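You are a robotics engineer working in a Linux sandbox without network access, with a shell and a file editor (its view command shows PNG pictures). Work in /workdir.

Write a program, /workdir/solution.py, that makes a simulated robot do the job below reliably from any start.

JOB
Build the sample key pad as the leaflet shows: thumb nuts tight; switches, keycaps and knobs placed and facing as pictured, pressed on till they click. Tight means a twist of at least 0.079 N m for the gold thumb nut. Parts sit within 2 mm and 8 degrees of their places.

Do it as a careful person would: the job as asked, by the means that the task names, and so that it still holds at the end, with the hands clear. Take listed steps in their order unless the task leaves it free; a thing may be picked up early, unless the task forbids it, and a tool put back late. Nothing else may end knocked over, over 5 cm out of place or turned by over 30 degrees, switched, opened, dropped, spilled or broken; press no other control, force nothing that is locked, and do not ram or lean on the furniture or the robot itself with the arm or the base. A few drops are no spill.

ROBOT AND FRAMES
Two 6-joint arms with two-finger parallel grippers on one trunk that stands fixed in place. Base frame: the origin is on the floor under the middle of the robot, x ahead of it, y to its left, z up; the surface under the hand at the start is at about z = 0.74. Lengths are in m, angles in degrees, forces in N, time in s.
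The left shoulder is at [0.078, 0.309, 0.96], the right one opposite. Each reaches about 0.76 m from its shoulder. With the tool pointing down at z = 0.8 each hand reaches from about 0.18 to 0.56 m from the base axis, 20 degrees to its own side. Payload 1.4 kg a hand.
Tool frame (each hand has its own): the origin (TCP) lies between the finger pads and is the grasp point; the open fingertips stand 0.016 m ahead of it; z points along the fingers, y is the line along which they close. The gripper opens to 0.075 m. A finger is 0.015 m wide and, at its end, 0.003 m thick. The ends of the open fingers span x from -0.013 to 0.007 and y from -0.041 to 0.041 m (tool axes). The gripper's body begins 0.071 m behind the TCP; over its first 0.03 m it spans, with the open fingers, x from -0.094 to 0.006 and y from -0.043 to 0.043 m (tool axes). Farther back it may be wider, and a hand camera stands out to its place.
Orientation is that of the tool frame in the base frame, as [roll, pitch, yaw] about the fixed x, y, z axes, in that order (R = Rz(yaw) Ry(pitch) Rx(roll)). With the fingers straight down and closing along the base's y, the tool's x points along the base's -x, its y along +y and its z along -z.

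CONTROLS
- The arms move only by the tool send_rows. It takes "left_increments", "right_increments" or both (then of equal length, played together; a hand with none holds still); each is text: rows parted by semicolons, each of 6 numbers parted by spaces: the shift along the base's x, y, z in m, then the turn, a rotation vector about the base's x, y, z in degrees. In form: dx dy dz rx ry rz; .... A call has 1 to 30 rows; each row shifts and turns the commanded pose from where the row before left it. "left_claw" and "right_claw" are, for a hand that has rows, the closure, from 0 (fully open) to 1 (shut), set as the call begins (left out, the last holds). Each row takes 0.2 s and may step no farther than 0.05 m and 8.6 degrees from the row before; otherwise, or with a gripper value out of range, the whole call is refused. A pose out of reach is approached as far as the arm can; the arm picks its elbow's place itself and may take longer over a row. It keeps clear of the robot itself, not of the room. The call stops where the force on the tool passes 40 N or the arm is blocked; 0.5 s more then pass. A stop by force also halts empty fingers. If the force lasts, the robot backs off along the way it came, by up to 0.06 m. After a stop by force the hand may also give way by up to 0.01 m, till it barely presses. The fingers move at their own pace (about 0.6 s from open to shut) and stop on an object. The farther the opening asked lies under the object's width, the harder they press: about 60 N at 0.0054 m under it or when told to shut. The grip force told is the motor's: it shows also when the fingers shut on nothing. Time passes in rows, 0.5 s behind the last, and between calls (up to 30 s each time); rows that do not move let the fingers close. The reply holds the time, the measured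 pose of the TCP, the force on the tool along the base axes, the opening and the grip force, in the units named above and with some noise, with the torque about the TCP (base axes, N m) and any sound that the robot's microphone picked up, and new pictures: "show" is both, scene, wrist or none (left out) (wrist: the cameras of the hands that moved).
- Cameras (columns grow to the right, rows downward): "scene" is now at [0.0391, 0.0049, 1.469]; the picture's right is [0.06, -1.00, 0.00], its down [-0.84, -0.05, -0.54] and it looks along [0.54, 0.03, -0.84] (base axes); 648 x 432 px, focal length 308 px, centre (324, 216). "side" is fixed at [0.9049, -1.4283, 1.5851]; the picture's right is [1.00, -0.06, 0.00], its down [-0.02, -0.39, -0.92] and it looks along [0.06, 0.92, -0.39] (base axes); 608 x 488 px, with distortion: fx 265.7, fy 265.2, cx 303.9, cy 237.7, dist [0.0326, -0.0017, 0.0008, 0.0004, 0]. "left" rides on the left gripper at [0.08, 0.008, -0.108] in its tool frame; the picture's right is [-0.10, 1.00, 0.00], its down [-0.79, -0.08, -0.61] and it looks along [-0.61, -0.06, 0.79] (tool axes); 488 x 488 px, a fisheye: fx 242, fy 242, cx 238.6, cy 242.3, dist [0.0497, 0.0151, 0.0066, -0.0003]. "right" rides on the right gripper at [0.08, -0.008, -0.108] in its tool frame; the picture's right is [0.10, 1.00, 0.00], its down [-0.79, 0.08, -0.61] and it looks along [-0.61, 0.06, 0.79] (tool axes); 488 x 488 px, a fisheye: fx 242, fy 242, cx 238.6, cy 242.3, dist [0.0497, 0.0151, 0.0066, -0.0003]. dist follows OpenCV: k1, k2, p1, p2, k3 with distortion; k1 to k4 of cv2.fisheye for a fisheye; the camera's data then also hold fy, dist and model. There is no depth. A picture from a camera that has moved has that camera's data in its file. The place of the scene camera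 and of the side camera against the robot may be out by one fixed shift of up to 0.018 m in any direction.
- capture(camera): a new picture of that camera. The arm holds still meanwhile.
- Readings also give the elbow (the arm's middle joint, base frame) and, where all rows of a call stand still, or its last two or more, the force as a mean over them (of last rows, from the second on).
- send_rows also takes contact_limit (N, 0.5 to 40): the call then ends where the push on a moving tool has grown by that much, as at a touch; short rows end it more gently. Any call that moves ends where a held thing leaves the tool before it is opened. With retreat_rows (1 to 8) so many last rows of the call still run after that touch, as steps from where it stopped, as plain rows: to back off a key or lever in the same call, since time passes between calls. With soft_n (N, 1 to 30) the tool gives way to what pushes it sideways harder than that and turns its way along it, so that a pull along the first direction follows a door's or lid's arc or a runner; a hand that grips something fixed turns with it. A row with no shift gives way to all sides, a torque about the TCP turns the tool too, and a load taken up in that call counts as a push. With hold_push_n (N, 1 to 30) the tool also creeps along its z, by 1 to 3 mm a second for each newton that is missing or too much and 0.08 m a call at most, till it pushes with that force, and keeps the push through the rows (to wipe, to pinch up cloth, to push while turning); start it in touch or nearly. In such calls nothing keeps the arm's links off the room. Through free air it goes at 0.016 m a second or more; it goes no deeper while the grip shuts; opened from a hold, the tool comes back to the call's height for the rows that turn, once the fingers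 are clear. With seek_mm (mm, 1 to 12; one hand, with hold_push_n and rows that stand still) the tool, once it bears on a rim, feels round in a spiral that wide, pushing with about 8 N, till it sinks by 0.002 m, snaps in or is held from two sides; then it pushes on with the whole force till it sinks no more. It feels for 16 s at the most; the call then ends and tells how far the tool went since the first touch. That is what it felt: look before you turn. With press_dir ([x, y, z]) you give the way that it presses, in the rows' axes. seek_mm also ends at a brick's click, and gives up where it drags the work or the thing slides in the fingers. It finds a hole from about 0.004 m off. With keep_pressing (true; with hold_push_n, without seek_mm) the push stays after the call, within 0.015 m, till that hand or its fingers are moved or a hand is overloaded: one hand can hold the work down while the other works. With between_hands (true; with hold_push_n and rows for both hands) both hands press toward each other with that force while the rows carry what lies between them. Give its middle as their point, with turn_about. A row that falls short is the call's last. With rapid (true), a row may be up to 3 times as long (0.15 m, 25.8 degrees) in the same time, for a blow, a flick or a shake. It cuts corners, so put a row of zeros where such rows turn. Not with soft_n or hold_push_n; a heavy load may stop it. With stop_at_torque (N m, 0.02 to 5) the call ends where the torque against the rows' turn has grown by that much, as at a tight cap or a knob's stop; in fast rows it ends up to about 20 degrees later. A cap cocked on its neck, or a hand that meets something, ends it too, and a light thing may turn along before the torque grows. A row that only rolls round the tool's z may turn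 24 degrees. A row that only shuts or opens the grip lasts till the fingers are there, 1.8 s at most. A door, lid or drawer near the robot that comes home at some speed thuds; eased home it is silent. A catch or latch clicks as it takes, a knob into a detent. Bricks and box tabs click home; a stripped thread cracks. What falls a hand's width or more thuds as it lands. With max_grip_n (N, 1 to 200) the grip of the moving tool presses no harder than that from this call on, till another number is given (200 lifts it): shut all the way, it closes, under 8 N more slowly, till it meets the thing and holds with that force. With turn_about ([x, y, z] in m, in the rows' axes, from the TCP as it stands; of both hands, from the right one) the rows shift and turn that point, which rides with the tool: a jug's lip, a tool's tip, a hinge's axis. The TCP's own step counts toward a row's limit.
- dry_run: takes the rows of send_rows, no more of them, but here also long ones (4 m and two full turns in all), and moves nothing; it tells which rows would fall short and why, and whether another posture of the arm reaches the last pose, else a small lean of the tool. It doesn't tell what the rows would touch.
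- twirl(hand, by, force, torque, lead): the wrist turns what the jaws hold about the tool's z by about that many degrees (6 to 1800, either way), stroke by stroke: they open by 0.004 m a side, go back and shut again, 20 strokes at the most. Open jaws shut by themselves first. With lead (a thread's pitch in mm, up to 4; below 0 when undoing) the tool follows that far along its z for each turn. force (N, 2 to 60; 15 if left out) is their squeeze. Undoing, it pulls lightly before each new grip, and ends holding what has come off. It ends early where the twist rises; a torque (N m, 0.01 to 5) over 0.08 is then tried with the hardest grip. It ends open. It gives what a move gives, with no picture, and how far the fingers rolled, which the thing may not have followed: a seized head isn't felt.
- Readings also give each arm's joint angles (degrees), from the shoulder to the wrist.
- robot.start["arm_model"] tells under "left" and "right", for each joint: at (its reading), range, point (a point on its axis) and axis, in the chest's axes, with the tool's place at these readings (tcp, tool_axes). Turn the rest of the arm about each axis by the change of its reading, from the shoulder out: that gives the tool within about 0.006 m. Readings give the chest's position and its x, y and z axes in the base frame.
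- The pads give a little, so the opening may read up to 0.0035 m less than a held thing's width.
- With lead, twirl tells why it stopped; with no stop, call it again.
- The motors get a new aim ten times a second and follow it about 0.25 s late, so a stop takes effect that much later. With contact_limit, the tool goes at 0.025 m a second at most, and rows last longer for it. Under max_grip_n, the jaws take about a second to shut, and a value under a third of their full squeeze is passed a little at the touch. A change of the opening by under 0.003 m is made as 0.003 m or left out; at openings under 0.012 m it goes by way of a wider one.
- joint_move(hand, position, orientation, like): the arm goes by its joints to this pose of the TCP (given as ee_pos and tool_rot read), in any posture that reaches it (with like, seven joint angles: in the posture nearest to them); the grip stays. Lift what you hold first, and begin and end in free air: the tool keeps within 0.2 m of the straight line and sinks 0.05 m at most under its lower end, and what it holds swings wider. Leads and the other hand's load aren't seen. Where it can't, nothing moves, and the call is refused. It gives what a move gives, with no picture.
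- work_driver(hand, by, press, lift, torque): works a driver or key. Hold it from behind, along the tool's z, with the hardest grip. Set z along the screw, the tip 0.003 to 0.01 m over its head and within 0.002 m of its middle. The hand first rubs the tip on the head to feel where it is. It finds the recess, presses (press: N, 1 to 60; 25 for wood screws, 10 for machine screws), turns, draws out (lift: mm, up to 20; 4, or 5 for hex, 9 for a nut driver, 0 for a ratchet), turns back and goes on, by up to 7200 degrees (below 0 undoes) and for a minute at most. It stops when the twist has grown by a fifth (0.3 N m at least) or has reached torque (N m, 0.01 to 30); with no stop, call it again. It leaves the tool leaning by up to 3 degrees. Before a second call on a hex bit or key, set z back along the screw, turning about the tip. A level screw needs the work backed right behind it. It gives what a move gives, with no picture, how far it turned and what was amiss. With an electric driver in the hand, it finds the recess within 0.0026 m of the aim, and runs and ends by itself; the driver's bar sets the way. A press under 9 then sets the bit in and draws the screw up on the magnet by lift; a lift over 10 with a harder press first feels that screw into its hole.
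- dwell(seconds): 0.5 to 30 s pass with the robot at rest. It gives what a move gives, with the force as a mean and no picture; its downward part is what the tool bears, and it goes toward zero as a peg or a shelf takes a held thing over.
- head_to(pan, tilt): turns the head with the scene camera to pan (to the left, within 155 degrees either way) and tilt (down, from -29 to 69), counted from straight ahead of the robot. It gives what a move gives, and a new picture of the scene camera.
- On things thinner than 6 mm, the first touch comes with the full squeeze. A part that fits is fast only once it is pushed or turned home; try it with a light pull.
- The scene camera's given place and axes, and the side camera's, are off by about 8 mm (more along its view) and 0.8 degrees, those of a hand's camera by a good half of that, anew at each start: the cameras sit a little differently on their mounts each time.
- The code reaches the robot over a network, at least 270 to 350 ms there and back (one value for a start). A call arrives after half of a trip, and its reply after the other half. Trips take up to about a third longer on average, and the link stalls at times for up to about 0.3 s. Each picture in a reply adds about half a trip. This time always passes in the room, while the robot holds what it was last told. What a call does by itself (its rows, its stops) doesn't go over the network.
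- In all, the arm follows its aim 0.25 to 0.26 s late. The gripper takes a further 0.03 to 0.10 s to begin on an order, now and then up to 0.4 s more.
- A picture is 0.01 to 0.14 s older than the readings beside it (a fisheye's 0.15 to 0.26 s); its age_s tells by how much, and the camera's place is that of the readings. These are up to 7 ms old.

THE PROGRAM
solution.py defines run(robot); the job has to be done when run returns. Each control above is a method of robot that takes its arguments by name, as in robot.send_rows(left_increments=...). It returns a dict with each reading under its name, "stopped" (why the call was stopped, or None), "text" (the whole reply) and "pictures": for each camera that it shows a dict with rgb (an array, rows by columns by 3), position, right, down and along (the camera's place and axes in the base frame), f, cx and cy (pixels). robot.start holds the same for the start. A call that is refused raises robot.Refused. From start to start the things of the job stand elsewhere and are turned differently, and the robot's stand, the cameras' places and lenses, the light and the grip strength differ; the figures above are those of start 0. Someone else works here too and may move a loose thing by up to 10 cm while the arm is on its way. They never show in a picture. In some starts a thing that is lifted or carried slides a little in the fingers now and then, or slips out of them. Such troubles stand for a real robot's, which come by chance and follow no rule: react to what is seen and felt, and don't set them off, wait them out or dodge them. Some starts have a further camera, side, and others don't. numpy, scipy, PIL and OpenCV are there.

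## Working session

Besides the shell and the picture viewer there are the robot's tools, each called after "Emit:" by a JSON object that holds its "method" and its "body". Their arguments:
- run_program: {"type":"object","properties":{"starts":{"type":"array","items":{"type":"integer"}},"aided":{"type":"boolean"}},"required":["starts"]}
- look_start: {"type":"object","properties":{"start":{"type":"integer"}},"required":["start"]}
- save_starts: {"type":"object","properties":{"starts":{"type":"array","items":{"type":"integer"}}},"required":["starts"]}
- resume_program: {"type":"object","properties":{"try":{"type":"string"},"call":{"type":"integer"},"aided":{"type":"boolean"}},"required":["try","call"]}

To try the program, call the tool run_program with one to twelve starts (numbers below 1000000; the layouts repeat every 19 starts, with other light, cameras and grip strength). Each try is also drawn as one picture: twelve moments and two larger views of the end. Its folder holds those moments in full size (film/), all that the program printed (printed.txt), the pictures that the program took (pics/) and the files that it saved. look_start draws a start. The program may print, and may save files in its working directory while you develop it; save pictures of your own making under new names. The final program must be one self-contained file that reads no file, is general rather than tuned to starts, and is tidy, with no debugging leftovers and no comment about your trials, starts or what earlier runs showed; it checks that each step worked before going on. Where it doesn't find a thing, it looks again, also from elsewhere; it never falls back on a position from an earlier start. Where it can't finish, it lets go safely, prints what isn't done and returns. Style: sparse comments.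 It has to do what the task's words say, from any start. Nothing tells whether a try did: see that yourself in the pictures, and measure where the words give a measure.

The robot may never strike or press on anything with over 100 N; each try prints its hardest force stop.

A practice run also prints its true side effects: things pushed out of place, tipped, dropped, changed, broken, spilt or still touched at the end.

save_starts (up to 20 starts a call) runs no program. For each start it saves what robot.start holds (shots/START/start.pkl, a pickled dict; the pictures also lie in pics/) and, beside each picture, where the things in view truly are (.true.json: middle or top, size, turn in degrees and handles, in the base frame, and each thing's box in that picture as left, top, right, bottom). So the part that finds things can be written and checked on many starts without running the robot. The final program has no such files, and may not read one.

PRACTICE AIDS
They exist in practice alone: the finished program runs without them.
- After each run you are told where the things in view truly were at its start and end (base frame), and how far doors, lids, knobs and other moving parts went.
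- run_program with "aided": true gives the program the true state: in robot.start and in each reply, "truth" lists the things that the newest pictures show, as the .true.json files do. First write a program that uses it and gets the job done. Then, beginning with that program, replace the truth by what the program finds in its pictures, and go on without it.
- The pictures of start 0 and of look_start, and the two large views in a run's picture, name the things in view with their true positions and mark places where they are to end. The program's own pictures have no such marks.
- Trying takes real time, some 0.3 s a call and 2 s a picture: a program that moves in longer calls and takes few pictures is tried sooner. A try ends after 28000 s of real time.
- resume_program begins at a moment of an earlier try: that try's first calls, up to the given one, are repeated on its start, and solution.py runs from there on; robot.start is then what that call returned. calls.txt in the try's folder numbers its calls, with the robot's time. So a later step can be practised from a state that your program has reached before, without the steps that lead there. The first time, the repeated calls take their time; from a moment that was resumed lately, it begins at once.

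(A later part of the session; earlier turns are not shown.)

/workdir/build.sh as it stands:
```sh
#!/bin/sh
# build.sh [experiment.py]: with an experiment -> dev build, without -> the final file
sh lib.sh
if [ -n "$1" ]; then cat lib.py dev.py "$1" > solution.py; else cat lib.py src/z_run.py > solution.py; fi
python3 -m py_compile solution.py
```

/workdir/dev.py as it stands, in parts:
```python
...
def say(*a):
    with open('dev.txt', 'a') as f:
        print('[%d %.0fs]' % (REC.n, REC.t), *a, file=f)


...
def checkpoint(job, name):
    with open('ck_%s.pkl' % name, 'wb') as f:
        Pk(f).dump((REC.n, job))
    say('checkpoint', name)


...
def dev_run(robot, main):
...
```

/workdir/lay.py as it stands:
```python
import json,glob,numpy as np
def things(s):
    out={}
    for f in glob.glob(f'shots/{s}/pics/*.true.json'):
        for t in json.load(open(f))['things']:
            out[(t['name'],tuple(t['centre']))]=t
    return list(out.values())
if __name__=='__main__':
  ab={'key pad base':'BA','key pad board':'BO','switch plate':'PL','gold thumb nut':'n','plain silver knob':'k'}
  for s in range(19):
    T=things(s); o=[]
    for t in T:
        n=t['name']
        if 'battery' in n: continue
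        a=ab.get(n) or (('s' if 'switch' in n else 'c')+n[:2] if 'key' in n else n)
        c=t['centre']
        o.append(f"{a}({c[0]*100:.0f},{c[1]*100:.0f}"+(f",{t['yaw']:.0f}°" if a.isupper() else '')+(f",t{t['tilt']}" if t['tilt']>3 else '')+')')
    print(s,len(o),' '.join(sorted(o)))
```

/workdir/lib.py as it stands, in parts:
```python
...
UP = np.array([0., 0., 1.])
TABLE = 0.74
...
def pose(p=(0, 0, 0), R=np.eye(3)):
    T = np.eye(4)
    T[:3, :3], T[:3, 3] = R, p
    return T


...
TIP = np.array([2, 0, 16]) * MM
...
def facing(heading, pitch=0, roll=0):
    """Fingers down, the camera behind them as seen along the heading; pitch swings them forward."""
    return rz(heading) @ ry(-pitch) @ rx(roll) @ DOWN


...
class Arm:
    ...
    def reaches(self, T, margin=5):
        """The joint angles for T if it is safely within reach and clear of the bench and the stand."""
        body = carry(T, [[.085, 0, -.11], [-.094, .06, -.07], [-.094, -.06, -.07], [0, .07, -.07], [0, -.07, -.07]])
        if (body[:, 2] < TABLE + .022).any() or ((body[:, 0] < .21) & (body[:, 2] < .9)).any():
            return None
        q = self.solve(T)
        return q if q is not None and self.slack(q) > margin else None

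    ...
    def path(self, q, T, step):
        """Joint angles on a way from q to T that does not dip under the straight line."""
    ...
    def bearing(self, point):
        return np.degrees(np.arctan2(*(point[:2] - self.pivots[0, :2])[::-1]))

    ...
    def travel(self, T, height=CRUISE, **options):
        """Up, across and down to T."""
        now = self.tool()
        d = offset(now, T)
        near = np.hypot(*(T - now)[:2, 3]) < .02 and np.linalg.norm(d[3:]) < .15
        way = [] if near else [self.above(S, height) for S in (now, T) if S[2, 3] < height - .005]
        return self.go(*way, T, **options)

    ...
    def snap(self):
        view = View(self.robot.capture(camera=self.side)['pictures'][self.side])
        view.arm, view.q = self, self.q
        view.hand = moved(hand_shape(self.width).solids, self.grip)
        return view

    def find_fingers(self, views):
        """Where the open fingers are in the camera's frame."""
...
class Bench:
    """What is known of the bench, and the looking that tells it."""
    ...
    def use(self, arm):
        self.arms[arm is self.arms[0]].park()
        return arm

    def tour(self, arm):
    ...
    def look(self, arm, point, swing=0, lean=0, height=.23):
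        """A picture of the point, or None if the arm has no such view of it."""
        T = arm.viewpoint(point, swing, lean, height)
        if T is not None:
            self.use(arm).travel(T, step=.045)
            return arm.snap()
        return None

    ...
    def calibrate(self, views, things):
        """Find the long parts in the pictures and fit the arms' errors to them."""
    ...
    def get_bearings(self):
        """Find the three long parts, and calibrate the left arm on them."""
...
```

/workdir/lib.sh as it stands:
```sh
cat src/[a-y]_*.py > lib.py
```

View /workdir/v/a.png

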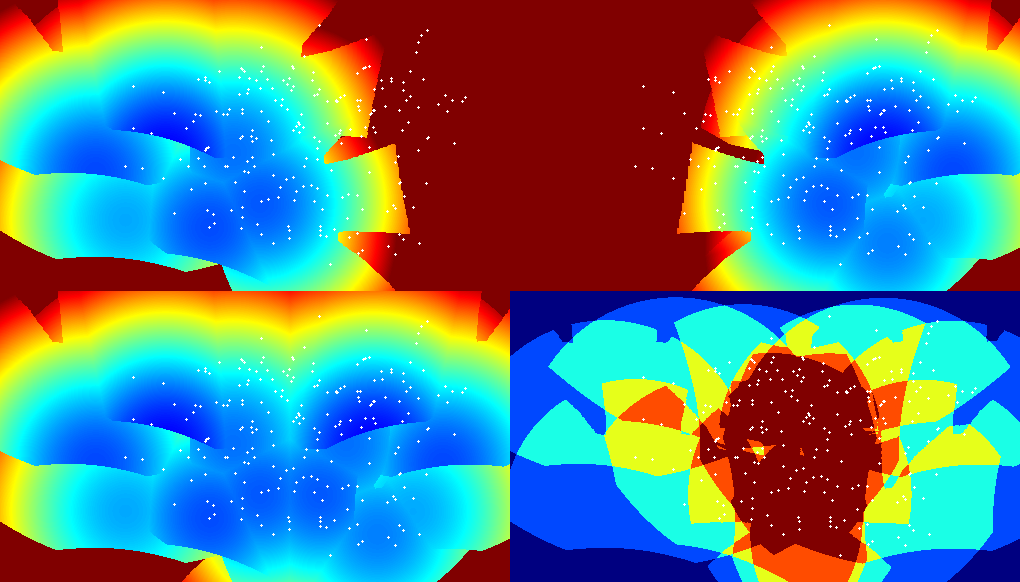

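```bash
cd /workdir; export OMP_NUM_THREADS=1 OPENBLAS_NUM_THREADS=1
cat > exp/x.py <<'E'


def main(robot):
    import sys
    sys.path.insert(0, '/workdir')
    import lay
    B = Bench(robot)
    c0 = [t for t in robot.start['truth'] if t['size'][0] < .02 or 'key pad' in t['name']][0]
    s = min(range(19), key=lambda s: min(np.linalg.norm(np.array(t['centre']) - c0['centre']) + (t['name'] != c0['name']) for t in lay.things(s)))
    things = lay.things(s)
    say('layout', s, time.time())
    B.get_bearings()
    say('left done')
    left, right = B.arms
    views = B.tour(right)
    right.find_fingers(views)
    B.calibrate(views, B.long)
    close = [B.look(right, B.base.T[:3, 3], swing, lean, .2) for swing, lean in ((70, 15), (0, -10), (-70, 0), (0, 30))]
    B.calibrate([v for v in close if v], B.long)
    say('right done', np.degrees(right.cal[:9]), np.array(B.calibration.misfit).round(0))
    shift = B.base.T[:3, 3] - [t for t in things if t['name'] == 'key pad base'][0]['centre']
    say('shift', shift)
    checkpoint(B, 'survey')
    small = [t for t in things if t['size'][0] < .025 and t['centre'][1] > -.5]
    for t in sorted(small, key=lambda t: t['centre'][1]):
        p = np.r_[np.array(t['centre'][:2]) + shift[:2], TABLE]
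        arm = B.arms[int(p[1] < 0)]
        for pitch in range(0, 50, 5):
            R = facing(arm.bearing(p), pitch)
            T = pose(p + .055 * UP - R @ TIP, R)
            if arm.reaches(T) is not None:
                B.use(arm).travel(T, height=.82, step=.045)
                arm.snap()
                say('close', t['name'], pitch)
                break
    say('end', time.time())


def run(robot):
    dev_run(robot, main)
E
sh build.sh exp/x.py
```

```text
(no output)
```

Emit:
{"method": "run_program", "body": {"starts": [19,20,21,22,23,24,25,26,27,28,29,30], "aided": true}}

```text
start 19: the program ran to its end; ended at 0 s after 0 calls; force stops 0; side effects: none; picture: runs/027_start19/film.png
truly, at the start (base frame, m): key pad base middle [0.454, 0.014, 0.755], turned -9.0 degrees; key pad board middle [0.417, 0.297, 0.752], turned -115.0 degrees; switch plate middle [0.582, 0.289, 0.758], turned -89.0 degrees; gold thumb nut middle [0.418, -0.159, 0.747], turned 106.0 degrees; plain silver knob middle [0.54, -0.168, 0.748], turned -33.0 degrees; gold thumb nut middle [0.605, -0.203, 0.747], turned -24.0 degrees; plain silver knob middle [0.396, -0.222, 0.748], turned -45.0 degrees; red key switch middle [0.69, -0.264, 0.748], turned -80.0 degrees; brown key switch middle [0.584, -0.06, 0.748], turned 172.0 degrees; blue key switch middle [0.351, -0.207, 0.748], turned 69.0 degrees; yellow key switch middle [0.682, -0.153, 0.748], turned 113.0 degrees; white back keycap middle [0.667, 0.056, 0.745], turned 68.0 degrees; green play keycap middle [0.518, 0.192, 0.745], turned -55.0 degrees; orange pause keycap middle [0.607, 0.101, 0.745], turned -157.0 degrees; grey skip keycap middle [0.485, -0.274, 0.745], turned 59.0 degrees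; corroded grey battery middle [0.61, -0.46, 0.766], turned -90.0 degrees
truly, at the end (base frame, m): key pad base middle [0.454, 0.014, 0.755], turned -9.0 degrees; key pad board middle [0.417, 0.297, 0.752], turned -115.0 degrees; switch plate middle [0.582, 0.289, 0.758], turned -89.0 degrees; gold thumb nut middle [0.418, -0.159, 0.747], turned 106.0 degrees; plain silver knob middle [0.54, -0.168, 0.748], turned -33.0 degrees; gold thumb nut middle [0.605, -0.203, 0.747], turned -24.0 degrees; plain silver knob middle [0.396, -0.222, 0.748], turned -45.0 degrees; red key switch middle [0.69, -0.264, 0.748], turned -80.0 degrees; brown key switch middle [0.584, -0.06, 0.748], turned 172.0 degrees; blue key switch middle [0.351, -0.207, 0.748], turned 69.0 degrees; yellow key switch middle [0.682, -0.153, 0.748], turned 113.0 degrees; white back keycap middle [0.667, 0.056, 0.745], turned 68.0 degrees; green play keycap middle [0.518, 0.192, 0.745], turned -55.0 degrees; orange pause keycap middle [0.607, 0.101, 0.745], turned -157.0 degrees; grey skip keycap middle [0.485, -0.274, 0.745], turned 59.0 degrees; corroded grey battery middle [0.61, -0.46, 0.766], turned -90.0 degrees

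    main(REC)
    ~~~~^^^^^
  File "solution.py", line 1039, in main
    s = min(range(19), key=lambda s: min(np.linalg.norm(np.array(t['centre']) - c0['centre']) + (t['name'] != c0['name']) for t in lay.things(s)))
  File "solution.py", line 1039, in <lambda>
    s = min(range(19), key=lambda s: min(np.linalg.norm(np.array(t['centre']) - c0['centre']) + (t['name'] != c0['name']) for t in lay.things(s)))
                                     ~~~^^^^^^^^^^^^^^^^^^^^^^^^^^^^^^^^^^^^^^^^^^^^^^^^^^^^^^^^^^^^^^^^^^^^^^^^^^^^^^^^^^^^^^^^^^^^^^^^^^^^^^^^^
ValueError: min() iterable argument is empty

calls 0 pictures 0 sim 0 real 0

start 20: the program ran to its end; ended at 0 s after 0 calls; force stops 0; side effects: none; picture: runs/027_start20/film.png
truly, at the start (base frame, m): key pad base middle [0.376, 0.066, 0.755], turned -3.0 degrees; key pad board middle [0.398, 0.402, 0.753], turned 88.0 degrees; switch plate middle [0.488, 0.346, 0.746], turned -92.0 degrees; gold thumb nut middle [0.504, 0.207, 0.747], turned 48.0 degrees; plain silver knob middle [0.533, -0.024, 0.748], turned -116.0 degrees; gold thumb nut middle [0.559, -0.092, 0.747], turned 26.0 degrees; plain silver knob middle [0.339, -0.196, 0.748], turned 109.0 degrees; red key switch middle [0.585, -0.186, 0.748], turned -145.0 degrees; brown key switch middle [0.573, 0.1, 0.748], turned -84.0 degrees; blue key switch middle [0.533, 0.132, 0.748], turned 81.0 degrees; yellow key switch middle [0.444, 0.183, 0.748], turned 158.0 degrees; white back keycap middle [0.269, -0.197, 0.745], turned 121.0 degrees; green play keycap middle [0.405, 0.253, 0.745], turned 6.0 degrees; orange pause keycap middle [0.382, 0.196, 0.745], turned 136.0 degrees; grey skip keycap middle [0.36, -0.009, 0.745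], turned -54.0 degrees
truly, at the end (base frame, m): key pad base middle [0.376, 0.066, 0.755], turned -3.0 degrees; key pad board middle [0.398, 0.402, 0.753], turned 88.0 degrees; switch plate middle [0.488, 0.346, 0.746], turned -92.0 degrees; gold thumb nut middle [0.504, 0.207, 0.747], turned 48.0 degrees; plain silver knob middle [0.533, -0.024, 0.748], turned -116.0 degrees; gold thumb nut middle [0.559, -0.092, 0.747], turned 26.0 degrees; plain silver knob middle [0.339, -0.196, 0.748], turned 109.0 degrees; red key switch middle [0.585, -0.186, 0.748], turned -145.0 degrees; brown key switch middle [0.573, 0.1, 0.748], turned -84.0 degrees; blue key switch middle [0.533, 0.132, 0.748], turned 81.0 degrees; yellow key switch middle [0.444, 0.183, 0.748], turned 158.0 degrees; white back keycap middle [0.269, -0.197, 0.745], turned 121.0 degrees; green play keycap middle [0.405, 0.253, 0.745], turned 6.0 degrees; orange pause keycap middle [0.382, 0.196, 0.745], turned 136.0 degrees; grey skip keycap middle [0.36, -0.009, 0.745], turned -54.0 degrees

    main(REC)
    ~~~~^^^^^
  File "solution.py", line 1039, in main
    s = min(range(19), key=lambda s: min(np.linalg.norm(np.array(t['centre']) - c0['centre']) + (t['name'] != c0['name']) for t in lay.things(s)))
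  File "solution.py", line 1039, in <lambda>
    s = min(range(19), key=lambda s: min(np.linalg.norm(np.array(t['centre']) - c0['centre']) + (t['name'] != c0['name']) for t in lay.things(s)))
                                     ~~~^^^^^^^^^^^^^^^^^^^^^^^^^^^^^^^^^^^^^^^^^^^^^^^^^^^^^^^^^^^^^^^^^^^^^^^^^^^^^^^^^^^^^^^^^^^^^^^^^^^^^^^^^
ValueError: min() iterable argument is empty

calls 0 pictures 0 sim 0 real 0

start 21: the program ran to its end; ended at 0 s after 0 calls; force stops 0; side effects: none; picture: runs/027_start21/film.png
truly, at the start (base frame, m): key pad base middle [0.49, 0.041, 0.755], turned -95.0 degrees; key pad board middle [0.358, 0.063, 0.755], turned 120.0 degrees; switch plate middle [0.533, 0.252, 0.758], turned -93.0 degrees; gold thumb nut middle [0.465, 0.166, 0.747], turned 81.0 degrees; plain silver knob middle [0.233, -0.081, 0.748], turned 71.0 degrees; gold thumb nut middle [0.551, 0.016, 0.747], turned 142.0 degrees; plain silver knob middle [0.582, -0.036, 0.748], turned 60.0 degrees; red key switch middle [0.56, -0.141, 0.748], turned 76.0 degrees; brown key switch middle [0.283, -0.228, 0.748], turned 21.0 degrees; blue key switch middle [0.254, -0.137, 0.748], turned 173.0 degrees; yellow key switch middle [0.569, -0.241, 0.748], turned -118.0 degrees; white back keycap middle [0.378, 0.091, 0.745], turned 129.0 degrees; green play keycap middle [0.325, -0.115, 0.745], turned -11.0 degrees; orange pause keycap middle [0.575, 0.085, 0.745], turned -74.0 degrees; grey skip keycap middle [0.411, 0.034, 0.745], turned 71.0 degrees
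truly, at the end (base frame, m): key pad base middle [0.49, 0.041, 0.755], turned -95.0 degrees; key pad board middle [0.358, 0.063, 0.755], turned 120.0 degrees; switch plate middle [0.533, 0.252, 0.758], turned -93.0 degrees; gold thumb nut middle [0.465, 0.166, 0.747], turned 81.0 degrees; plain silver knob middle [0.233, -0.081, 0.748], turned 71.0 degrees; gold thumb nut middle [0.551, 0.016, 0.747], turned 142.0 degrees; plain silver knob middle [0.582, -0.036, 0.748], turned 60.0 degrees; red key switch middle [0.56, -0.141, 0.748], turned 76.0 degrees; brown key switch middle [0.283, -0.228, 0.748], turned 21.0 degrees; blue key switch middle [0.254, -0.137, 0.748], turned 173.0 degrees; yellow key switch middle [0.569, -0.241, 0.748], turned -118.0 degrees; white back keycap middle [0.378, 0.091, 0.745], turned 129.0 degrees; green play keycap middle [0.325, -0.115, 0.745], turned -11.0 degrees; orange pause keycap middle [0.575, 0.085, 0.745], turned -74.0 degrees; grey skip keycap middle [0.411, 0.034, 0.745], turned 71.0 degrees

    main(REC)
    ~~~~^^^^^
  File "solution.py", line 1039, in main
    s = min(range(19), key=lambda s: min(np.linalg.norm(np.array(t['centre']) - c0['centre']) + (t['name'] != c0['name']) for t in lay.things(s)))
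  File "solution.py", line 1039, in <lambda>
    s = min(range(19), key=lambda s: min(np.linalg.norm(np.array(t['centre']) - c0['centre']) + (t['name'] != c0['name']) for t in lay.things(s)))
                                     ~~~^^^^^^^^^^^^^^^^^^^^^^^^^^^^^^^^^^^^^^^^^^^^^^^^^^^^^^^^^^^^^^^^^^^^^^^^^^^^^^^^^^^^^^^^^^^^^^^^^^^^^^^^^
ValueError: min() iterable argument is empty

calls 0 pictures 0 sim 0 real 0

start 22: the program ran to its end; ended at 0 s after 0 calls; force stops 0; side effects: none; picture: runs/027_start22/film.png
truly, at the start (base frame, m): key pad base middle [0.475, 0.131, 0.755], turned -82.0 degrees; key pad board middle [0.347, 0.288, 0.75], turned -68.0 degrees; switch plate middle [0.516, 0.35, 0.758], turned -92.0 degrees; gold thumb nut middle [0.397, 0.109, 0.747], turned -91.0 degrees; plain silver knob middle [0.571, -0.11, 0.748], turned 73.0 degrees; gold thumb nut middle [0.572, -0.049, 0.747], turned 154.0 degrees; plain silver knob middle [0.618, 0.091, 0.748], turned -164.0 degrees; red key switch middle [0.26, -0.146, 0.748], turned -67.0 degrees; brown key switch middle [0.301, -0.062, 0.748], turned -121.0 degrees; blue key switch middle [0.603, 0.044, 0.748], turned -10.0 degrees; yellow key switch middle [0.395, -0.219, 0.748], turned -109.0 degrees; white back keycap middle [0.332, 0.152, 0.745], turned 46.0 degrees; green play keycap middle [0.285, 0.0, 0.745], turned -143.0 degrees; orange pause keycap middle [0.543, 0.004, 0.745], turned 100.0 degrees; grey skip keycap middle [0.305, 0.097, 0.745], turned -178.0 degrees; corroded grey battery middle [0.56, -0.41, 0.766], turned -90.0 degrees
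truly, at the end (base frame, m): key pad base middle [0.475, 0.131, 0.755], turned -82.0 degrees; key pad board middle [0.347, 0.288, 0.75], turned -68.0 degrees; switch plate middle [0.516, 0.35, 0.758], turned -92.0 degrees; gold thumb nut middle [0.397, 0.109, 0.747], turned -91.0 degrees; plain silver knob middle [0.571, -0.11, 0.748], turned 73.0 degrees; gold thumb nut middle [0.572, -0.049, 0.747], turned 154.0 degrees; plain silver knob middle [0.618, 0.091, 0.748], turned -164.0 degrees; red key switch middle [0.26, -0.146, 0.748], turned -67.0 degrees; brown key switch middle [0.301, -0.062, 0.748], turned -121.0 degrees; blue key switch middle [0.603, 0.044, 0.748], turned -10.0 degrees; yellow key switch middle [0.395, -0.219, 0.748], turned -109.0 degrees; white back keycap middle [0.332, 0.152, 0.745], turned 46.0 degrees; green play keycap middle [0.285, 0.0, 0.745], turned -143.0 degrees; orange pause keycap middle [0.543, 0.004, 0.745], turned 100.0 degrees; grey skip keycap middle [0.305, 0.097, 0.745], turned -178.0 degrees; corroded grey battery middle [0.56, -0.41, 0.766], turned -90.0 degrees

    main(REC)
    ~~~~^^^^^
  File "solution.py", line 1039, in main
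    s = min(range(19), key=lambda s: min(np.linalg.norm(np.array(t['centre']) - c0['centre']) + (t['name'] != c0['name']) for t in lay.things(s)))
  File "solution.py", line 1039, in <lambda>
    s = min(range(19), key=lambda s: min(np.linalg.norm(np.array(t['centre']) - c0['centre']) + (t['name'] != c0['name']) for t in lay.things(s)))
                                     ~~~^^^^^^^^^^^^^^^^^^^^^^^^^^^^^^^^^^^^^^^^^^^^^^^^^^^^^^^^^^^^^^^^^^^^^^^^^^^^^^^^^^^^^^^^^^^^^^^^^^^^^^^^^
ValueError: min() iterable argument is empty

calls 0 pictures 0 sim 0 real 0

start 23: the program ran to its end; ended at 0 s after 0 calls; force stops 0; side effects: none; picture: runs/027_start23/film.png
truly, at the start (base frame, m): key pad base middle [0.48, 0.135, 0.755], turned -90.0 degrees; key pad board middle [0.394, 0.345, 0.753], turned 26.0 degrees; switch plate middle [0.53, 0.36, 0.758], turned -90.0 degrees; gold thumb nut middle [0.601, -0.184, 0.747], turned 32.0 degrees; plain silver knob middle [0.6, 0.168, 0.748], turned -76.0 degrees; gold thumb nut middle [0.34, 0.165, 0.747], turned -59.0 degrees; plain silver knob middle [0.488, -0.144, 0.748], turned 105.0 degrees; red key switch middle [0.508, -0.014, 0.748], turned -140.0 degrees; brown key switch middle [0.394, 0.168, 0.748], turned -75.0 degrees; blue key switch middle [0.406, -0.008, 0.752], turned -12.0 degrees; yellow key switch middle [0.534, 0.23, 0.748], turned -142.0 degrees; white back keycap middle [0.34, 0.117, 0.745], turned 156.0 degrees; green play keycap middle [0.363, 0.043, 0.745], turned -159.0 degrees; orange pause keycap middle [0.616, -0.048, 0.745], turned -33.0 degrees; grey skip keycap middle [0.625, -0.147, 0.745], turned 170.0 degrees; corroded grey battery middle [0.56, -0.41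, 0.766], turned -90.0 degrees
truly, at the end (base frame, m): key pad base middle [0.48, 0.135, 0.755], turned -90.0 degrees; key pad board middle [0.394, 0.345, 0.753], turned 26.0 degrees; switch plate middle [0.53, 0.36, 0.758], turned -90.0 degrees; gold thumb nut middle [0.601, -0.184, 0.747], turned 32.0 degrees; plain silver knob middle [0.6, 0.168, 0.748], turned -76.0 degrees; gold thumb nut middle [0.34, 0.165, 0.747], turned -59.0 degrees; plain silver knob middle [0.488, -0.144, 0.748], turned 105.0 degrees; red key switch middle [0.508, -0.014, 0.748], turned -140.0 degrees; brown key switch middle [0.394, 0.168, 0.748], turned -75.0 degrees; blue key switch middle [0.406, -0.008, 0.752], turned -12.0 degrees; yellow key switch middle [0.534, 0.23, 0.748], turned -142.0 degrees; white back keycap middle [0.34, 0.117, 0.745], turned 156.0 degrees; green play keycap middle [0.363, 0.043, 0.745], turned -159.0 degrees; orange pause keycap middle [0.616, -0.048, 0.745], turned -33.0 degrees; grey skip keycap middle [0.625, -0.147, 0.745], turned 170.0 degrees; corroded grey battery middle [0.56, -0.41, 0.766], turned -90.0 degrees

    main(REC)
    ~~~~^^^^^
  File "solution.py", line 1039, in main
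    s = min(range(19), key=lambda s: min(np.linalg.norm(np.array(t['centre']) - c0['centre']) + (t['name'] != c0['name']) for t in lay.things(s)))
  File "solution.py", line 1039, in <lambda>
    s = min(range(19), key=lambda s: min(np.linalg.norm(np.array(t['centre']) - c0['centre']) + (t['name'] != c0['name']) for t in lay.things(s)))
                                     ~~~^^^^^^^^^^^^^^^^^^^^^^^^^^^^^^^^^^^^^^^^^^^^^^^^^^^^^^^^^^^^^^^^^^^^^^^^^^^^^^^^^^^^^^^^^^^^^^^^^^^^^^^^^
ValueError: min() iterable argument is empty

calls 0 pictures 0 sim 0 real 0

start 24: the program ran to its end; ended at 0 s after 0 calls; force stops 0; side effects: none; picture: runs/027_start24/film.png
truly, at the start (base frame, m): key pad base middle [0.549, -0.017, 0.755], turned -174.0 degrees; key pad board middle [0.347, -0.017, 0.75], turned -46.0 degrees; switch plate middle [0.492, 0.251, 0.758], turned -72.0 degrees; gold thumb nut middle [0.49, -0.09, 0.747], turned -151.0 degrees; plain silver knob middle [0.559, -0.346, 0.748], turned -25.0 degrees; gold thumb nut middle [0.541, -0.139, 0.747], turned 42.0 degrees; brown key switch middle [0.486, -0.277, 0.748], turned -166.0 degrees; blue key switch middle [0.517, 0.043, 0.748], turned 142.0 degrees; white back keycap middle [0.475, -0.328, 0.745], turned 124.0 degrees; green play keycap middle [0.291, -0.061, 0.745], turned 151.0 degrees; battery cover middle [0.445, -0.715, 0.82], turned -90.0 degrees; red thumb nut middle [0.445, -0.772, 0.842], turned -90.0 degrees; corroded grey battery middle [0.56, -0.51, 0.766], turned -90.0 degrees; small backup supply middle [0.445, -0.745, 0.791], turned -90.0 degrees
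truly, at the end (base frame, m): key pad base middle [0.549, -0.017, 0.755], turned -174.0 degrees; key pad board middle [0.347, -0.017, 0.75], turned -46.0 degrees; switch plate middle [0.492, 0.251, 0.758], turned -72.0 degrees; gold thumb nut middle [0.49, -0.09, 0.747], turned -151.0 degrees; plain silver knob middle [0.559, -0.346, 0.748], turned -25.0 degrees; gold thumb nut middle [0.541, -0.139, 0.747], turned 42.0 degrees; brown key switch middle [0.486, -0.277, 0.748], turned -166.0 degrees; blue key switch middle [0.517, 0.043, 0.748], turned 142.0 degrees; white back keycap middle [0.475, -0.328, 0.745], turned 124.0 degrees; green play keycap middle [0.291, -0.061, 0.745], turned 151.0 degrees; battery cover middle [0.445, -0.715, 0.82], turned -90.0 degrees; red thumb nut middle [0.445, -0.772, 0.842], turned -90.0 degrees; corroded grey battery middle [0.56, -0.51, 0.766], turned -90.0 degrees; small backup supply middle [0.445, -0.745, 0.791], turned -90.0 degrees

    main(REC)
    ~~~~^^^^^
  File "solution.py", line 1039, in main
    s = min(range(19), key=lambda s: min(np.linalg.norm(np.array(t['centre']) - c0['centre']) + (t['name'] != c0['name']) for t in lay.things(s)))
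  File "solution.py", line 1039, in <lambda>
    s = min(range(19), key=lambda s: min(np.linalg.norm(np.array(t['centre']) - c0['centre']) + (t['name'] != c0['name']) for t in lay.things(s)))
                                     ~~~^^^^^^^^^^^^^^^^^^^^^^^^^^^^^^^^^^^^^^^^^^^^^^^^^^^^^^^^^^^^^^^^^^^^^^^^^^^^^^^^^^^^^^^^^^^^^^^^^^^^^^^^^
ValueError: min() iterable argument is empty

calls 0 pictures 0 sim 0 real 0

start 25: the program ran to its end; ended at 0 s after 0 calls; force stops 0; side effects: none; picture: runs/027_start25/film.png
truly, at the start (base frame, m): key pad base middle [0.341, 0.096, 0.755], turned -76.0 degrees; key pad board middle [0.365, 0.278, 0.753], turned -179.0 degrees; switch plate middle [0.518, 0.269, 0.758], turned -89.0 degrees; gold thumb nut middle [0.446, 0.113, 0.747], turned -104.0 degrees; plain silver knob middle [0.502, -0.121, 0.748], turned 87.0 degrees; gold thumb nut middle [0.6, 0.014, 0.747], turned -134.0 degrees; plain silver knob middle [0.342, -0.146, 0.748], turned -100.0 degrees; red key switch middle [0.534, -0.164, 0.748], turned -14.0 degrees; brown key switch middle [0.533, 0.126, 0.748], turned -152.0 degrees; blue key switch middle [0.506, -0.026, 0.748], turned -50.0 degrees; yellow key switch middle [0.389, -0.026, 0.748], turned 92.0 degrees; white back keycap middle [0.562, 0.014, 0.745], turned -8.0 degrees; green play keycap middle [0.443, -0.056, 0.745], turned 171.0 degrees; orange pause keycap middle [0.56, -0.324, 0.745], turned -114.0 degrees; grey skip keycap middle [0.429, 0.072, 0.745], turned -54.0 degrees; leaflet middle [0.76, 0.139, 0.873], turned -88.0 degrees
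truly, at the end (base frame, m): key pad base middle [0.341, 0.096, 0.755], turned -76.0 degrees; key pad board middle [0.365, 0.278, 0.753], turned -179.0 degrees; switch plate middle [0.518, 0.269, 0.758], turned -89.0 degrees; gold thumb nut middle [0.446, 0.113, 0.747], turned -104.0 degrees; plain silver knob middle [0.502, -0.121, 0.748], turned 87.0 degrees; gold thumb nut middle [0.6, 0.014, 0.747], turned -134.0 degrees; plain silver knob middle [0.342, -0.146, 0.748], turned -100.0 degrees; red key switch middle [0.534, -0.164, 0.748], turned -14.0 degrees; brown key switch middle [0.533, 0.126, 0.748], turned -152.0 degrees; blue key switch middle [0.506, -0.026, 0.748], turned -50.0 degrees; yellow key switch middle [0.389, -0.026, 0.748], turned 92.0 degrees; white back keycap middle [0.562, 0.014, 0.745], turned -8.0 degrees; green play keycap middle [0.443, -0.056, 0.745], turned 171.0 degrees; orange pause keycap middle [0.56, -0.324, 0.745], turned -114.0 degrees; grey skip keycap middle [0.429, 0.072, 0.745], turned -54.0 degrees; leaflet middle [0.76, 0.139, 0.873], turned -88.0 degrees

    main(REC)
    ~~~~^^^^^
  File "solution.py", line 1039, in main
    s = min(range(19), key=lambda s: min(np.linalg.norm(np.array(t['centre']) - c0['centre']) + (t['name'] != c0['name']) for t in lay.things(s)))
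  File "solution.py", line 1039, in <lambda>
    s = min(range(19), key=lambda s: min(np.linalg.norm(np.array(t['centre']) - c0['centre']) + (t['name'] != c0['name']) for t in lay.things(s)))
                                     ~~~^^^^^^^^^^^^^^^^^^^^^^^^^^^^^^^^^^^^^^^^^^^^^^^^^^^^^^^^^^^^^^^^^^^^^^^^^^^^^^^^^^^^^^^^^^^^^^^^^^^^^^^^^
ValueError: min() iterable argument is empty

calls 0 pictures 0 sim 0 real 0

start 26: the program ran to its end; ended at 0 s after 0 calls; force stops 0; side effects: none; picture: runs/027_start26/film.png
truly, at the start (base frame, m): key pad base middle [0.524, 0.117, 0.755], turned -2.0 degrees; key pad board middle [0.339, 0.186, 0.75], turned 95.0 degrees; switch plate middle [0.524, 0.264, 0.758], turned -93.0 degrees; gold thumb nut middle [0.649, -0.028, 0.747], turned 103.0 degrees; plain silver knob middle [0.444, -0.034, 0.748], turned 36.0 degrees; gold thumb nut middle [0.581, -0.228, 0.747], turned -99.0 degrees; plain silver knob middle [0.532, -0.161, 0.748], turned 17.0 degrees; red key switch middle [0.275, 0.034, 0.748], turned -54.0 degrees; brown key switch middle [0.619, 0.056, 0.748], turned -172.0 degrees; blue key switch middle [0.656, -0.254, 0.748], turned 60.0 degrees; yellow key switch middle [0.7, -0.274, 0.748], turned -60.0 degrees; white back keycap middle [0.402, 0.007, 0.745], turned 97.0 degrees; green play keycap middle [0.371, -0.136, 0.745], turned 79.0 degrees; orange pause keycap middle [0.564, 0.014, 0.745], turned 9.0 degrees; grey skip keycap middle [0.546, -0.257, 0.745], turned -66.0 degrees; battery cover middle [0.445, -0.715, 0.82], turned -90.0 degrees
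truly, at the end (base frame, m): key pad base middle [0.524, 0.117, 0.755], turned -2.0 degrees; key pad board middle [0.339, 0.186, 0.75], turned 95.0 degrees; switch plate middle [0.524, 0.264, 0.758], turned -93.0 degrees; gold thumb nut middle [0.649, -0.028, 0.747], turned 103.0 degrees; plain silver knob middle [0.444, -0.034, 0.748], turned 36.0 degrees; gold thumb nut middle [0.581, -0.228, 0.747], turned -99.0 degrees; plain silver knob middle [0.532, -0.161, 0.748], turned 17.0 degrees; red key switch middle [0.275, 0.034, 0.748], turned -54.0 degrees; brown key switch middle [0.619, 0.056, 0.748], turned -172.0 degrees; blue key switch middle [0.656, -0.254, 0.748], turned 60.0 degrees; yellow key switch middle [0.7, -0.274, 0.748], turned -60.0 degrees; white back keycap middle [0.402, 0.007, 0.745], turned 97.0 degrees; green play keycap middle [0.371, -0.136, 0.745], turned 79.0 degrees; orange pause keycap middle [0.564, 0.014, 0.745], turned 9.0 degrees; grey skip keycap middle [0.546, -0.257, 0.745], turned -66.0 degrees; battery cover middle [0.445, -0.715, 0.82], turned -90.0 degrees

    main(REC)
    ~~~~^^^^^
  File "solution.py", line 1039, in main
    s = min(range(19), key=lambda s: min(np.linalg.norm(np.array(t['centre']) - c0['centre']) + (t['name'] != c0['name']) for t in lay.things(s)))
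  File "solution.py", line 1039, in <lambda>
    s = min(range(19), key=lambda s: min(np.linalg.norm(np.array(t['centre']) - c0['centre']) + (t['name'] != c0['name']) for t in lay.things(s)))
                                     ~~~^^^^^^^^^^^^^^^^^^^^^^^^^^^^^^^^^^^^^^^^^^^^^^^^^^^^^^^^^^^^^^^^^^^^^^^^^^^^^^^^^^^^^^^^^^^^^^^^^^^^^^^^^
ValueError: min() iterable argument is empty

calls 0 pictures 0 sim 0 real 0

start 27: the program ran to its end; ended at 0 s after 0 calls; force stops 0; side effects: none; picture: runs/027_start27/film.png
truly, at the start (base frame, m): key pad base middle [0.435, 0.22, 0.755], turned 152.0 degrees; key pad board middle [0.413, 0.471, 0.76], turned 90.0 degrees; switch plate middle [0.522, 0.456, 0.758], turned -106.0 degrees; gold thumb nut middle [0.314, 0.15, 0.747], turned -112.0 degrees; plain silver knob middle [0.59, 0.312, 0.748], turned 174.0 degrees; gold thumb nut middle [0.344, -0.066, 0.747], turned 173.0 degrees; plain silver knob middle [0.622, 0.094, 0.748], turned 5.0 degrees; brown key switch middle [0.428, 0.328, 0.748], turned 112.0 degrees; blue key switch middle [0.561, -0.135, 0.748], turned -147.0 degrees; yellow key switch middle [0.384, -0.055, 0.747], turned -89.0 degrees; white back keycap middle [0.475, -0.104, 0.745], turned -24.0 degrees; green play keycap middle [0.359, 0.056, 0.745], turned 114.0 degrees; orange pause keycap middle [0.484, 0.066, 0.745], turned -14.0 degrees; grey skip keycap middle [0.578, 0.253, 0.745], turned -161.0 degrees
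truly, at the end (base frame, m): key pad base middle [0.435, 0.22, 0.755], turned 152.0 degrees; key pad board middle [0.413, 0.471, 0.76], turned 90.0 degrees; switch plate middle [0.522, 0.456, 0.758], turned -106.0 degrees; gold thumb nut middle [0.314, 0.15, 0.747], turned -112.0 degrees; plain silver knob middle [0.59, 0.312, 0.748], turned 174.0 degrees; gold thumb nut middle [0.344, -0.066, 0.747], turned 173.0 degrees; plain silver knob middle [0.622, 0.094, 0.748], turned 5.0 degrees; brown key switch middle [0.428, 0.328, 0.748], turned 112.0 degrees; blue key switch middle [0.561, -0.135, 0.748], turned -147.0 degrees; yellow key switch middle [0.384, -0.055, 0.747], turned -89.0 degrees; white back keycap middle [0.475, -0.104, 0.745], turned -24.0 degrees; green play keycap middle [0.359, 0.056, 0.745], turned 114.0 degrees; orange pause keycap middle [0.484, 0.066, 0.745], turned -14.0 degrees; grey skip keycap middle [0.578, 0.253, 0.745], turned -161.0 degrees

    main(REC)
    ~~~~^^^^^
  File "solution.py", line 1039, in main
    s = min(range(19), key=lambda s: min(np.linalg.norm(np.array(t['centre']) - c0['centre']) + (t['name'] != c0['name']) for t in lay.things(s)))
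  File "solution.py", line 1039, in <lambda>
    s = min(range(19), key=lambda s: min(np.linalg.norm(np.array(t['centre']) - c0['centre']) + (t['name'] != c0['name']) for t in lay.things(s)))
                                     ~~~^^^^^^^^^^^^^^^^^^^^^^^^^^^^^^^^^^^^^^^^^^^^^^^^^^^^^^^^^^^^^^^^^^^^^^^^^^^^^^^^^^^^^^^^^^^^^^^^^^^^^^^^^
ValueError: min() iterable argument is empty

calls 0 pictures 0 sim 0 real 0

start 28: the program ran to its end; ended at 0 s after 0 calls; force stops 0; side effects: none; picture: runs/027_start28/film.png
truly, at the start (base frame, m): key pad base middle [0.53, 0.085, 0.755], turned -90.0 degrees; key pad board middle [0.372, 0.176, 0.75], turned -179.0 degrees; switch plate middle [0.568, 0.312, 0.758], turned -89.0 degrees; gold thumb nut middle [0.447, 0.075, 0.747], turned 5.0 degrees; plain silver knob middle [0.428, 0.129, 0.748], turned 152.0 degrees; gold thumb nut middle [0.391, -0.043, 0.747], turned 144.0 degrees; plain silver knob middle [0.559, -0.075, 0.748], turned 78.0 degrees; red key switch middle [0.453, 0.034, 0.748], turned 174.0 degrees; brown key switch middle [0.386, 0.019, 0.748], turned -71.0 degrees; blue key switch middle [0.6, -0.045, 0.748], turned -117.0 degrees; yellow key switch middle [0.42, -0.083, 0.748], turned -109.0 degrees; white back keycap middle [0.603, -0.266, 0.745], turned -99.0 degrees; green play keycap middle [0.54, -0.169, 0.745], turned 146.0 degrees; orange pause keycap middle [0.593, 0.005, 0.745], turned -105.0 degrees; grey skip keycap middle [0.347, 0.094, 0.745], turned -108.0 degrees; leaflet middle [0.759, 0.158, 0.873], turned -94.0 degrees
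truly, at the end (base frame, m): key pad base middle [0.53, 0.085, 0.755], turned -90.0 degrees; key pad board middle [0.372, 0.176, 0.75], turned -179.0 degrees; switch plate middle [0.568, 0.312, 0.758], turned -89.0 degrees; gold thumb nut middle [0.447, 0.075, 0.747], turned 5.0 degrees; plain silver knob middle [0.428, 0.129, 0.748], turned 152.0 degrees; gold thumb nut middle [0.391, -0.043, 0.747], turned 144.0 degrees; plain silver knob middle [0.559, -0.075, 0.748], turned 78.0 degrees; red key switch middle [0.453, 0.034, 0.748], turned 174.0 degrees; brown key switch middle [0.386, 0.019, 0.748], turned -71.0 degrees; blue key switch middle [0.6, -0.045, 0.748], turned -117.0 degrees; yellow key switch middle [0.42, -0.083, 0.748], turned -109.0 degrees; white back keycap middle [0.603, -0.266, 0.745], turned -99.0 degrees; green play keycap middle [0.54, -0.169, 0.745], turned 146.0 degrees; orange pause keycap middle [0.593, 0.005, 0.745], turned -105.0 degrees; grey skip keycap middle [0.347, 0.094, 0.745], turned -108.0 degrees; leaflet middle [0.759, 0.158, 0.873], turned -94.0 degrees

    main(REC)
    ~~~~^^^^^
  File "solution.py", line 1039, in main
    s = min(range(19), key=lambda s: min(np.linalg.norm(np.array(t['centre']) - c0['centre']) + (t['name'] != c0['name']) for t in lay.things(s)))
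  File "solution.py", line 1039, in <lambda>
    s = min(range(19), key=lambda s: min(np.linalg.norm(np.array(t['centre']) - c0['centre']) + (t['name'] != c0['name']) for t in lay.things(s)))
                                     ~~~^^^^^^^^^^^^^^^^^^^^^^^^^^^^^^^^^^^^^^^^^^^^^^^^^^^^^^^^^^^^^^^^^^^^^^^^^^^^^^^^^^^^^^^^^^^^^^^^^^^^^^^^^
ValueError: min() iterable argument is empty

calls 0 pictures 0 sim 0 real 0

start 29: the program ran to its end; ended at 0 s after 0 calls; force stops 0; side effects: none; picture: runs/027_start29/film.png
truly, at the start (base frame, m): key pad base middle [0.562, 0.149, 0.755], turned 52.0 degrees; key pad board middle [0.389, 0.433, 0.753], turned 103.0 degrees; switch plate middle [0.501, 0.375, 0.754], turned -97.0 degrees; gold thumb nut middle [0.312, 0.065, 0.747], turned 51.0 degrees; plain silver knob middle [0.429, 0.125, 0.748], turned 80.0 degrees; gold thumb nut middle [0.443, 0.219, 0.747], turned 11.0 degrees; plain silver knob middle [0.501, -0.102, 0.748], turned 78.0 degrees; red key switch middle [0.625, -0.008, 0.748], turned -154.0 degrees; brown key switch middle [0.496, -0.171, 0.748], turned -72.0 degrees; blue key switch middle [0.59, -0.008, 0.748], turned -82.0 degrees; yellow key switch middle [0.429, 0.17, 0.748], turned 53.0 degrees; white back keycap middle [0.56, 0.028, 0.745], turned -98.0 degrees; green play keycap middle [0.308, -0.062, 0.745], turned -168.0 degrees; orange pause keycap middle [0.449, -0.217, 0.745], turned -64.0 degrees; grey skip keycap middle [0.517, -0.018, 0.745], turned 70.0 degrees; corroded grey battery middle [0.56, -0.41, 0.766], turned -90.0 degrees
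truly, at the end (base frame, m): key pad base middle [0.562, 0.149, 0.755], turned 52.0 degrees; key pad board middle [0.389, 0.433, 0.753], turned 103.0 degrees; switch plate middle [0.501, 0.375, 0.754], turned -97.0 degrees; gold thumb nut middle [0.312, 0.065, 0.747], turned 51.0 degrees; plain silver knob middle [0.429, 0.125, 0.748], turned 80.0 degrees; gold thumb nut middle [0.443, 0.219, 0.747], turned 11.0 degrees; plain silver knob middle [0.501, -0.102, 0.748], turned 78.0 degrees; red key switch middle [0.625, -0.008, 0.748], turned -154.0 degrees; brown key switch middle [0.496, -0.171, 0.748], turned -72.0 degrees; blue key switch middle [0.59, -0.008, 0.748], turned -82.0 degrees; yellow key switch middle [0.429, 0.17, 0.748], turned 53.0 degrees; white back keycap middle [0.56, 0.028, 0.745], turned -98.0 degrees; green play keycap middle [0.308, -0.062, 0.745], turned -168.0 degrees; orange pause keycap middle [0.449, -0.217, 0.745], turned -64.0 degrees; grey skip keycap middle [0.517, -0.018, 0.745], turned 70.0 degrees; corroded grey battery middle [0.56, -0.41, 0.766], turned -90.0 degrees

    main(REC)
    ~~~~^^^^^
  File "solution.py", line 1039, in main
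    s = min(range(19), key=lambda s: min(np.linalg.norm(np.array(t['centre']) - c0['centre']) + (t['name'] != c0['name']) for t in lay.things(s)))
  File "solution.py", line 1039, in <lambda>
    s = min(range(19), key=lambda s: min(np.linalg.norm(np.array(t['centre']) - c0['centre']) + (t['name'] != c0['name']) for t in lay.things(s)))
                                     ~~~^^^^^^^^^^^^^^^^^^^^^^^^^^^^^^^^^^^^^^^^^^^^^^^^^^^^^^^^^^^^^^^^^^^^^^^^^^^^^^^^^^^^^^^^^^^^^^^^^^^^^^^^^
ValueError: min() iterable argument is empty

calls 0 pictures 0 sim 0 real 0

start 30: the program ran to its end; ended at 0 s after 0 calls; force stops 0; side effects: none; picture: runs/027_start30/film.png
truly, at the start (base frame, m): key pad base middle [0.306, 0.174, 0.755], turned -176.0 degrees; key pad board middle [0.396, 0.355, 0.76], turned -112.0 degrees; switch plate middle [0.537, 0.369, 0.758], turned -91.0 degrees; gold thumb nut middle [0.302, -0.089, 0.747], turned 66.0 degrees; plain silver knob middle [0.513, -0.019, 0.748], turned -9.0 degrees; gold thumb nut middle [0.295, -0.135, 0.747], turned -83.0 degrees; plain silver knob middle [0.345, -0.211, 0.748], turned 91.0 degrees; red key switch middle [0.6, 0.066, 0.748], turned -107.0 degrees; brown key switch middle [0.358, -0.049, 0.748], turned 164.0 degrees; blue key switch middle [0.602, 0.182, 0.748], turned 6.0 degrees; yellow key switch middle [0.46, 0.168, 0.748], turned -172.0 degrees; white back keycap middle [0.548, -0.192, 0.745], turned 156.0 degrees; green play keycap middle [0.489, 0.094, 0.745], turned 152.0 degrees; orange pause keycap middle [0.567, -0.1, 0.745], turned 5.0 degrees; grey skip keycap middle [0.418, 0.082, 0.745], turned -176.0 degrees; corroded grey battery middle [0.56, -0.41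, 0.766], turned -90.0 degrees
truly, at the end (base frame, m): key pad base middle [0.306, 0.174, 0.755], turned -176.0 degrees; key pad board middle [0.396, 0.355, 0.76], turned -112.0 degrees; switch plate middle [0.537, 0.369, 0.758], turned -91.0 degrees; gold thumb nut middle [0.302, -0.089, 0.747], turned 66.0 degrees; plain silver knob middle [0.513, -0.019, 0.748], turned -9.0 degrees; gold thumb nut middle [0.295, -0.135, 0.747], turned -83.0 degrees; plain silver knob middle [0.345, -0.211, 0.748], turned 91.0 degrees; red key switch middle [0.6, 0.066, 0.748], turned -107.0 degrees; brown key switch middle [0.358, -0.049, 0.748], turned 164.0 degrees; blue key switch middle [0.602, 0.182, 0.748], turned 6.0 degrees; yellow key switch middle [0.46, 0.168, 0.748], turned -172.0 degrees; white back keycap middle [0.548, -0.192, 0.745], turned 156.0 degrees; green play keycap middle [0.489, 0.094, 0.745], turned 152.0 degrees; orange pause keycap middle [0.567, -0.1, 0.745], turned 5.0 degrees; grey skip keycap middle [0.418, 0.082, 0.745], turned -176.0 degrees; corroded grey battery middle [0.56, -0.41, 0.766], turned -90.0 degrees

    main(REC)
    ~~~~^^^^^
  File "solution.py", line 1039, in main
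    s = min(range(19), key=lambda s: min(np.linalg.norm(np.array(t['centre']) - c0['centre']) + (t['name'] != c0['name']) for t in lay.things(s)))
  File "solution.py", line 1039, in <lambda>
    s = min(range(19), key=lambda s: min(np.linalg.norm(np.array(t['centre']) - c0['centre']) + (t['name'] != c0['name']) for t in lay.things(s)))
                                     ~~~^^^^^^^^^^^^^^^^^^^^^^^^^^^^^^^^^^^^^^^^^^^^^^^^^^^^^^^^^^^^^^^^^^^^^^^^^^^^^^^^^^^^^^^^^^^^^^^^^^^^^^^^^
ValueError: min() iterable argument is empty

calls 0 pictures 0 sim 0 real 0
```

```bash
cd /workdir; grep -hE "layout|end |right done|shift|Error|Stuck" runs/027_*/dev.txt | cut -c1-260
```

```text
ValueError: min() iterable argument is empty
ValueError: min() iterable argument is empty
ValueError: min() iterable argument is empty
ValueError: min() iterable argument is empty
ValueError: min() iterable argument is empty
ValueError: min() iterable argument is empty
ValueError: min() iterable argument is empty
ValueError: min() iterable argument is empty
ValueError: min() iterable argument is empty
ValueError: min() iterable argument is empty
ValueError: min() iterable argument is empty
ValueError: min() iterable argument is empty
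```

```bash
cd /workdir; export OMP_NUM_THREADS=1 OPENBLAS_NUM_THREADS=1
sed -i "s#f'shots/#f'/workdir/shots/#" lay.py
python3 - <<'E'
import lay
for s in range(19):
    for t in lay.things(s):
        if t['size'][0]<.025 and t['centre'][1]>-.5 and 'batt' not in t['name'] and (t['foot_top_z'][0]>.7405 or t['tilt']>2): print(s,t['name'],t['centre'],t['tilt'],t['foot_top_z'])
        if t['name'] in('switch plate','key pad board','key pad base') and t['tilt']>1: print('   ',s,t['name'],t['centre'],t['yaw'],t['tilt'],t['foot_top_z'])
E
rm -rf runs/027_*
```

```text
    0 key pad board [0.417, 0.297, 0.752] -115.0 2 [0.74, 0.765]
    1 key pad board [0.398, 0.402, 0.753] 88.0 7 [0.74, 0.765]
    2 key pad board [0.358, 0.063, 0.755] 120.0 15 [0.74, 0.771]
    4 key pad board [0.394, 0.345, 0.753] 26.0 2 [0.74, 0.767]
4 blue key switch [0.406, -0.008, 0.752] 0 [0.744, 0.759]
    6 key pad board [0.365, 0.278, 0.753] -179.0 2 [0.74, 0.765]
    8 key pad board [0.413, 0.471, 0.76] 90.0 29 [0.74, 0.779]
8 yellow key switch [0.384, -0.055, 0.747] 145 [0.736, 0.758]
    10 key pad board [0.389, 0.433, 0.753] 103.0 4 [0.74, 0.765]
    10 switch plate [0.501, 0.375, 0.754] -97.0 5 [0.744, 0.764]
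    11 key pad board [0.396, 0.355, 0.76] -112.0 6 [0.74, 0.78]
    12 key pad board [0.389, 0.292, 0.752] -90.0 5 [0.74, 0.764]
    12 switch plate [0.503, 0.262, 0.755] -97.0 16 [0.744, 0.767]
    13 key pad board [0.407, 0.389, 0.753] -139.0 9 [0.74, 0.767]
    15 switch plate [0.498, 0.27, 0.753] -89.0 17 [0.744, 0.763]
15 blue key switch [0.466, -0.159, 0.748] 75 [0.739, 0.758]
    16 key pad board [0.381, 0.377, 0.76] 36.0 6 [0.74, 0.78]
    17 switch plate [0.558, 0.299, 0.756] -89.0 22 [0.744, 0.768]
    18 switch plate [0.488, 0.266, 0.752] -86.0 5 [0.742, 0.763]
```

Emit:
{"method": "run_program", "body": {"starts": [19], "aided": true}}

```text
start 19: the program ran to its end; ended at 145 s after 73 calls; force stops 0; side effects: none; picture: runs/028_start19/film.png
truly, at the start (base frame, m): key pad base middle [0.454, 0.014, 0.755], turned -9.0 degrees; key pad board middle [0.417, 0.297, 0.752], turned -115.0 degrees; switch plate middle [0.582, 0.289, 0.758], turned -89.0 degrees; gold thumb nut middle [0.418, -0.159, 0.747], turned 106.0 degrees; plain silver knob middle [0.54, -0.168, 0.748], turned -33.0 degrees; gold thumb nut middle [0.605, -0.203, 0.747], turned -24.0 degrees; plain silver knob middle [0.396, -0.222, 0.748], turned -45.0 degrees; red key switch middle [0.69, -0.264, 0.748], turned -80.0 degrees; brown key switch middle [0.584, -0.06, 0.748], turned 172.0 degrees; blue key switch middle [0.351, -0.207, 0.748], turned 69.0 degrees; yellow key switch middle [0.682, -0.153, 0.748], turned 113.0 degrees; white back keycap middle [0.667, 0.056, 0.745], turned 68.0 degrees; green play keycap middle [0.518, 0.192, 0.745], turned -55.0 degrees; orange pause keycap middle [0.607, 0.101, 0.745], turned -157.0 degrees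; grey skip keycap middle [0.485, -0.274, 0.745], turned 59.0 degrees; corroded grey battery middle [0.61, -0.46, 0.766], turned -90.0 degrees
truly, at the end (base frame, m): key pad base middle [0.454, 0.014, 0.755], turned -9.0 degrees; key pad board middle [0.347, 0.355, 0.75], turned -114.0 degrees; switch plate middle [0.582, 0.289, 0.758], turned -89.0 degrees; gold thumb nut middle [0.418, -0.159, 0.747], turned 106.0 degrees; plain silver knob middle [0.54, -0.168, 0.748], turned -33.0 degrees; gold thumb nut middle [0.605, -0.203, 0.747], turned -24.0 degrees; plain silver knob middle [0.396, -0.222, 0.748], turned -45.0 degrees; red key switch middle [0.69, -0.264, 0.748], turned -80.0 degrees; brown key switch middle [0.584, -0.06, 0.748], turned 172.0 degrees; blue key switch middle [0.351, -0.207, 0.748], turned 69.0 degrees; yellow key switch middle [0.682, -0.153, 0.748], turned 113.0 degrees; white back keycap middle [0.667, 0.056, 0.745], turned 68.0 degrees; green play keycap middle [0.518, 0.192, 0.745], turned -55.0 degrees; orange pause keycap middle [0.607, 0.101, 0.745], turned -157.0 degrees; grey skip keycap middle [0.485, -0.274, 0.745], turned 59.0 degrees; leaflet middle [0.83, 0.18, 0.873], turned -83.0 degrees
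calls 73 pictures 35 sim 144.0 real 154
```

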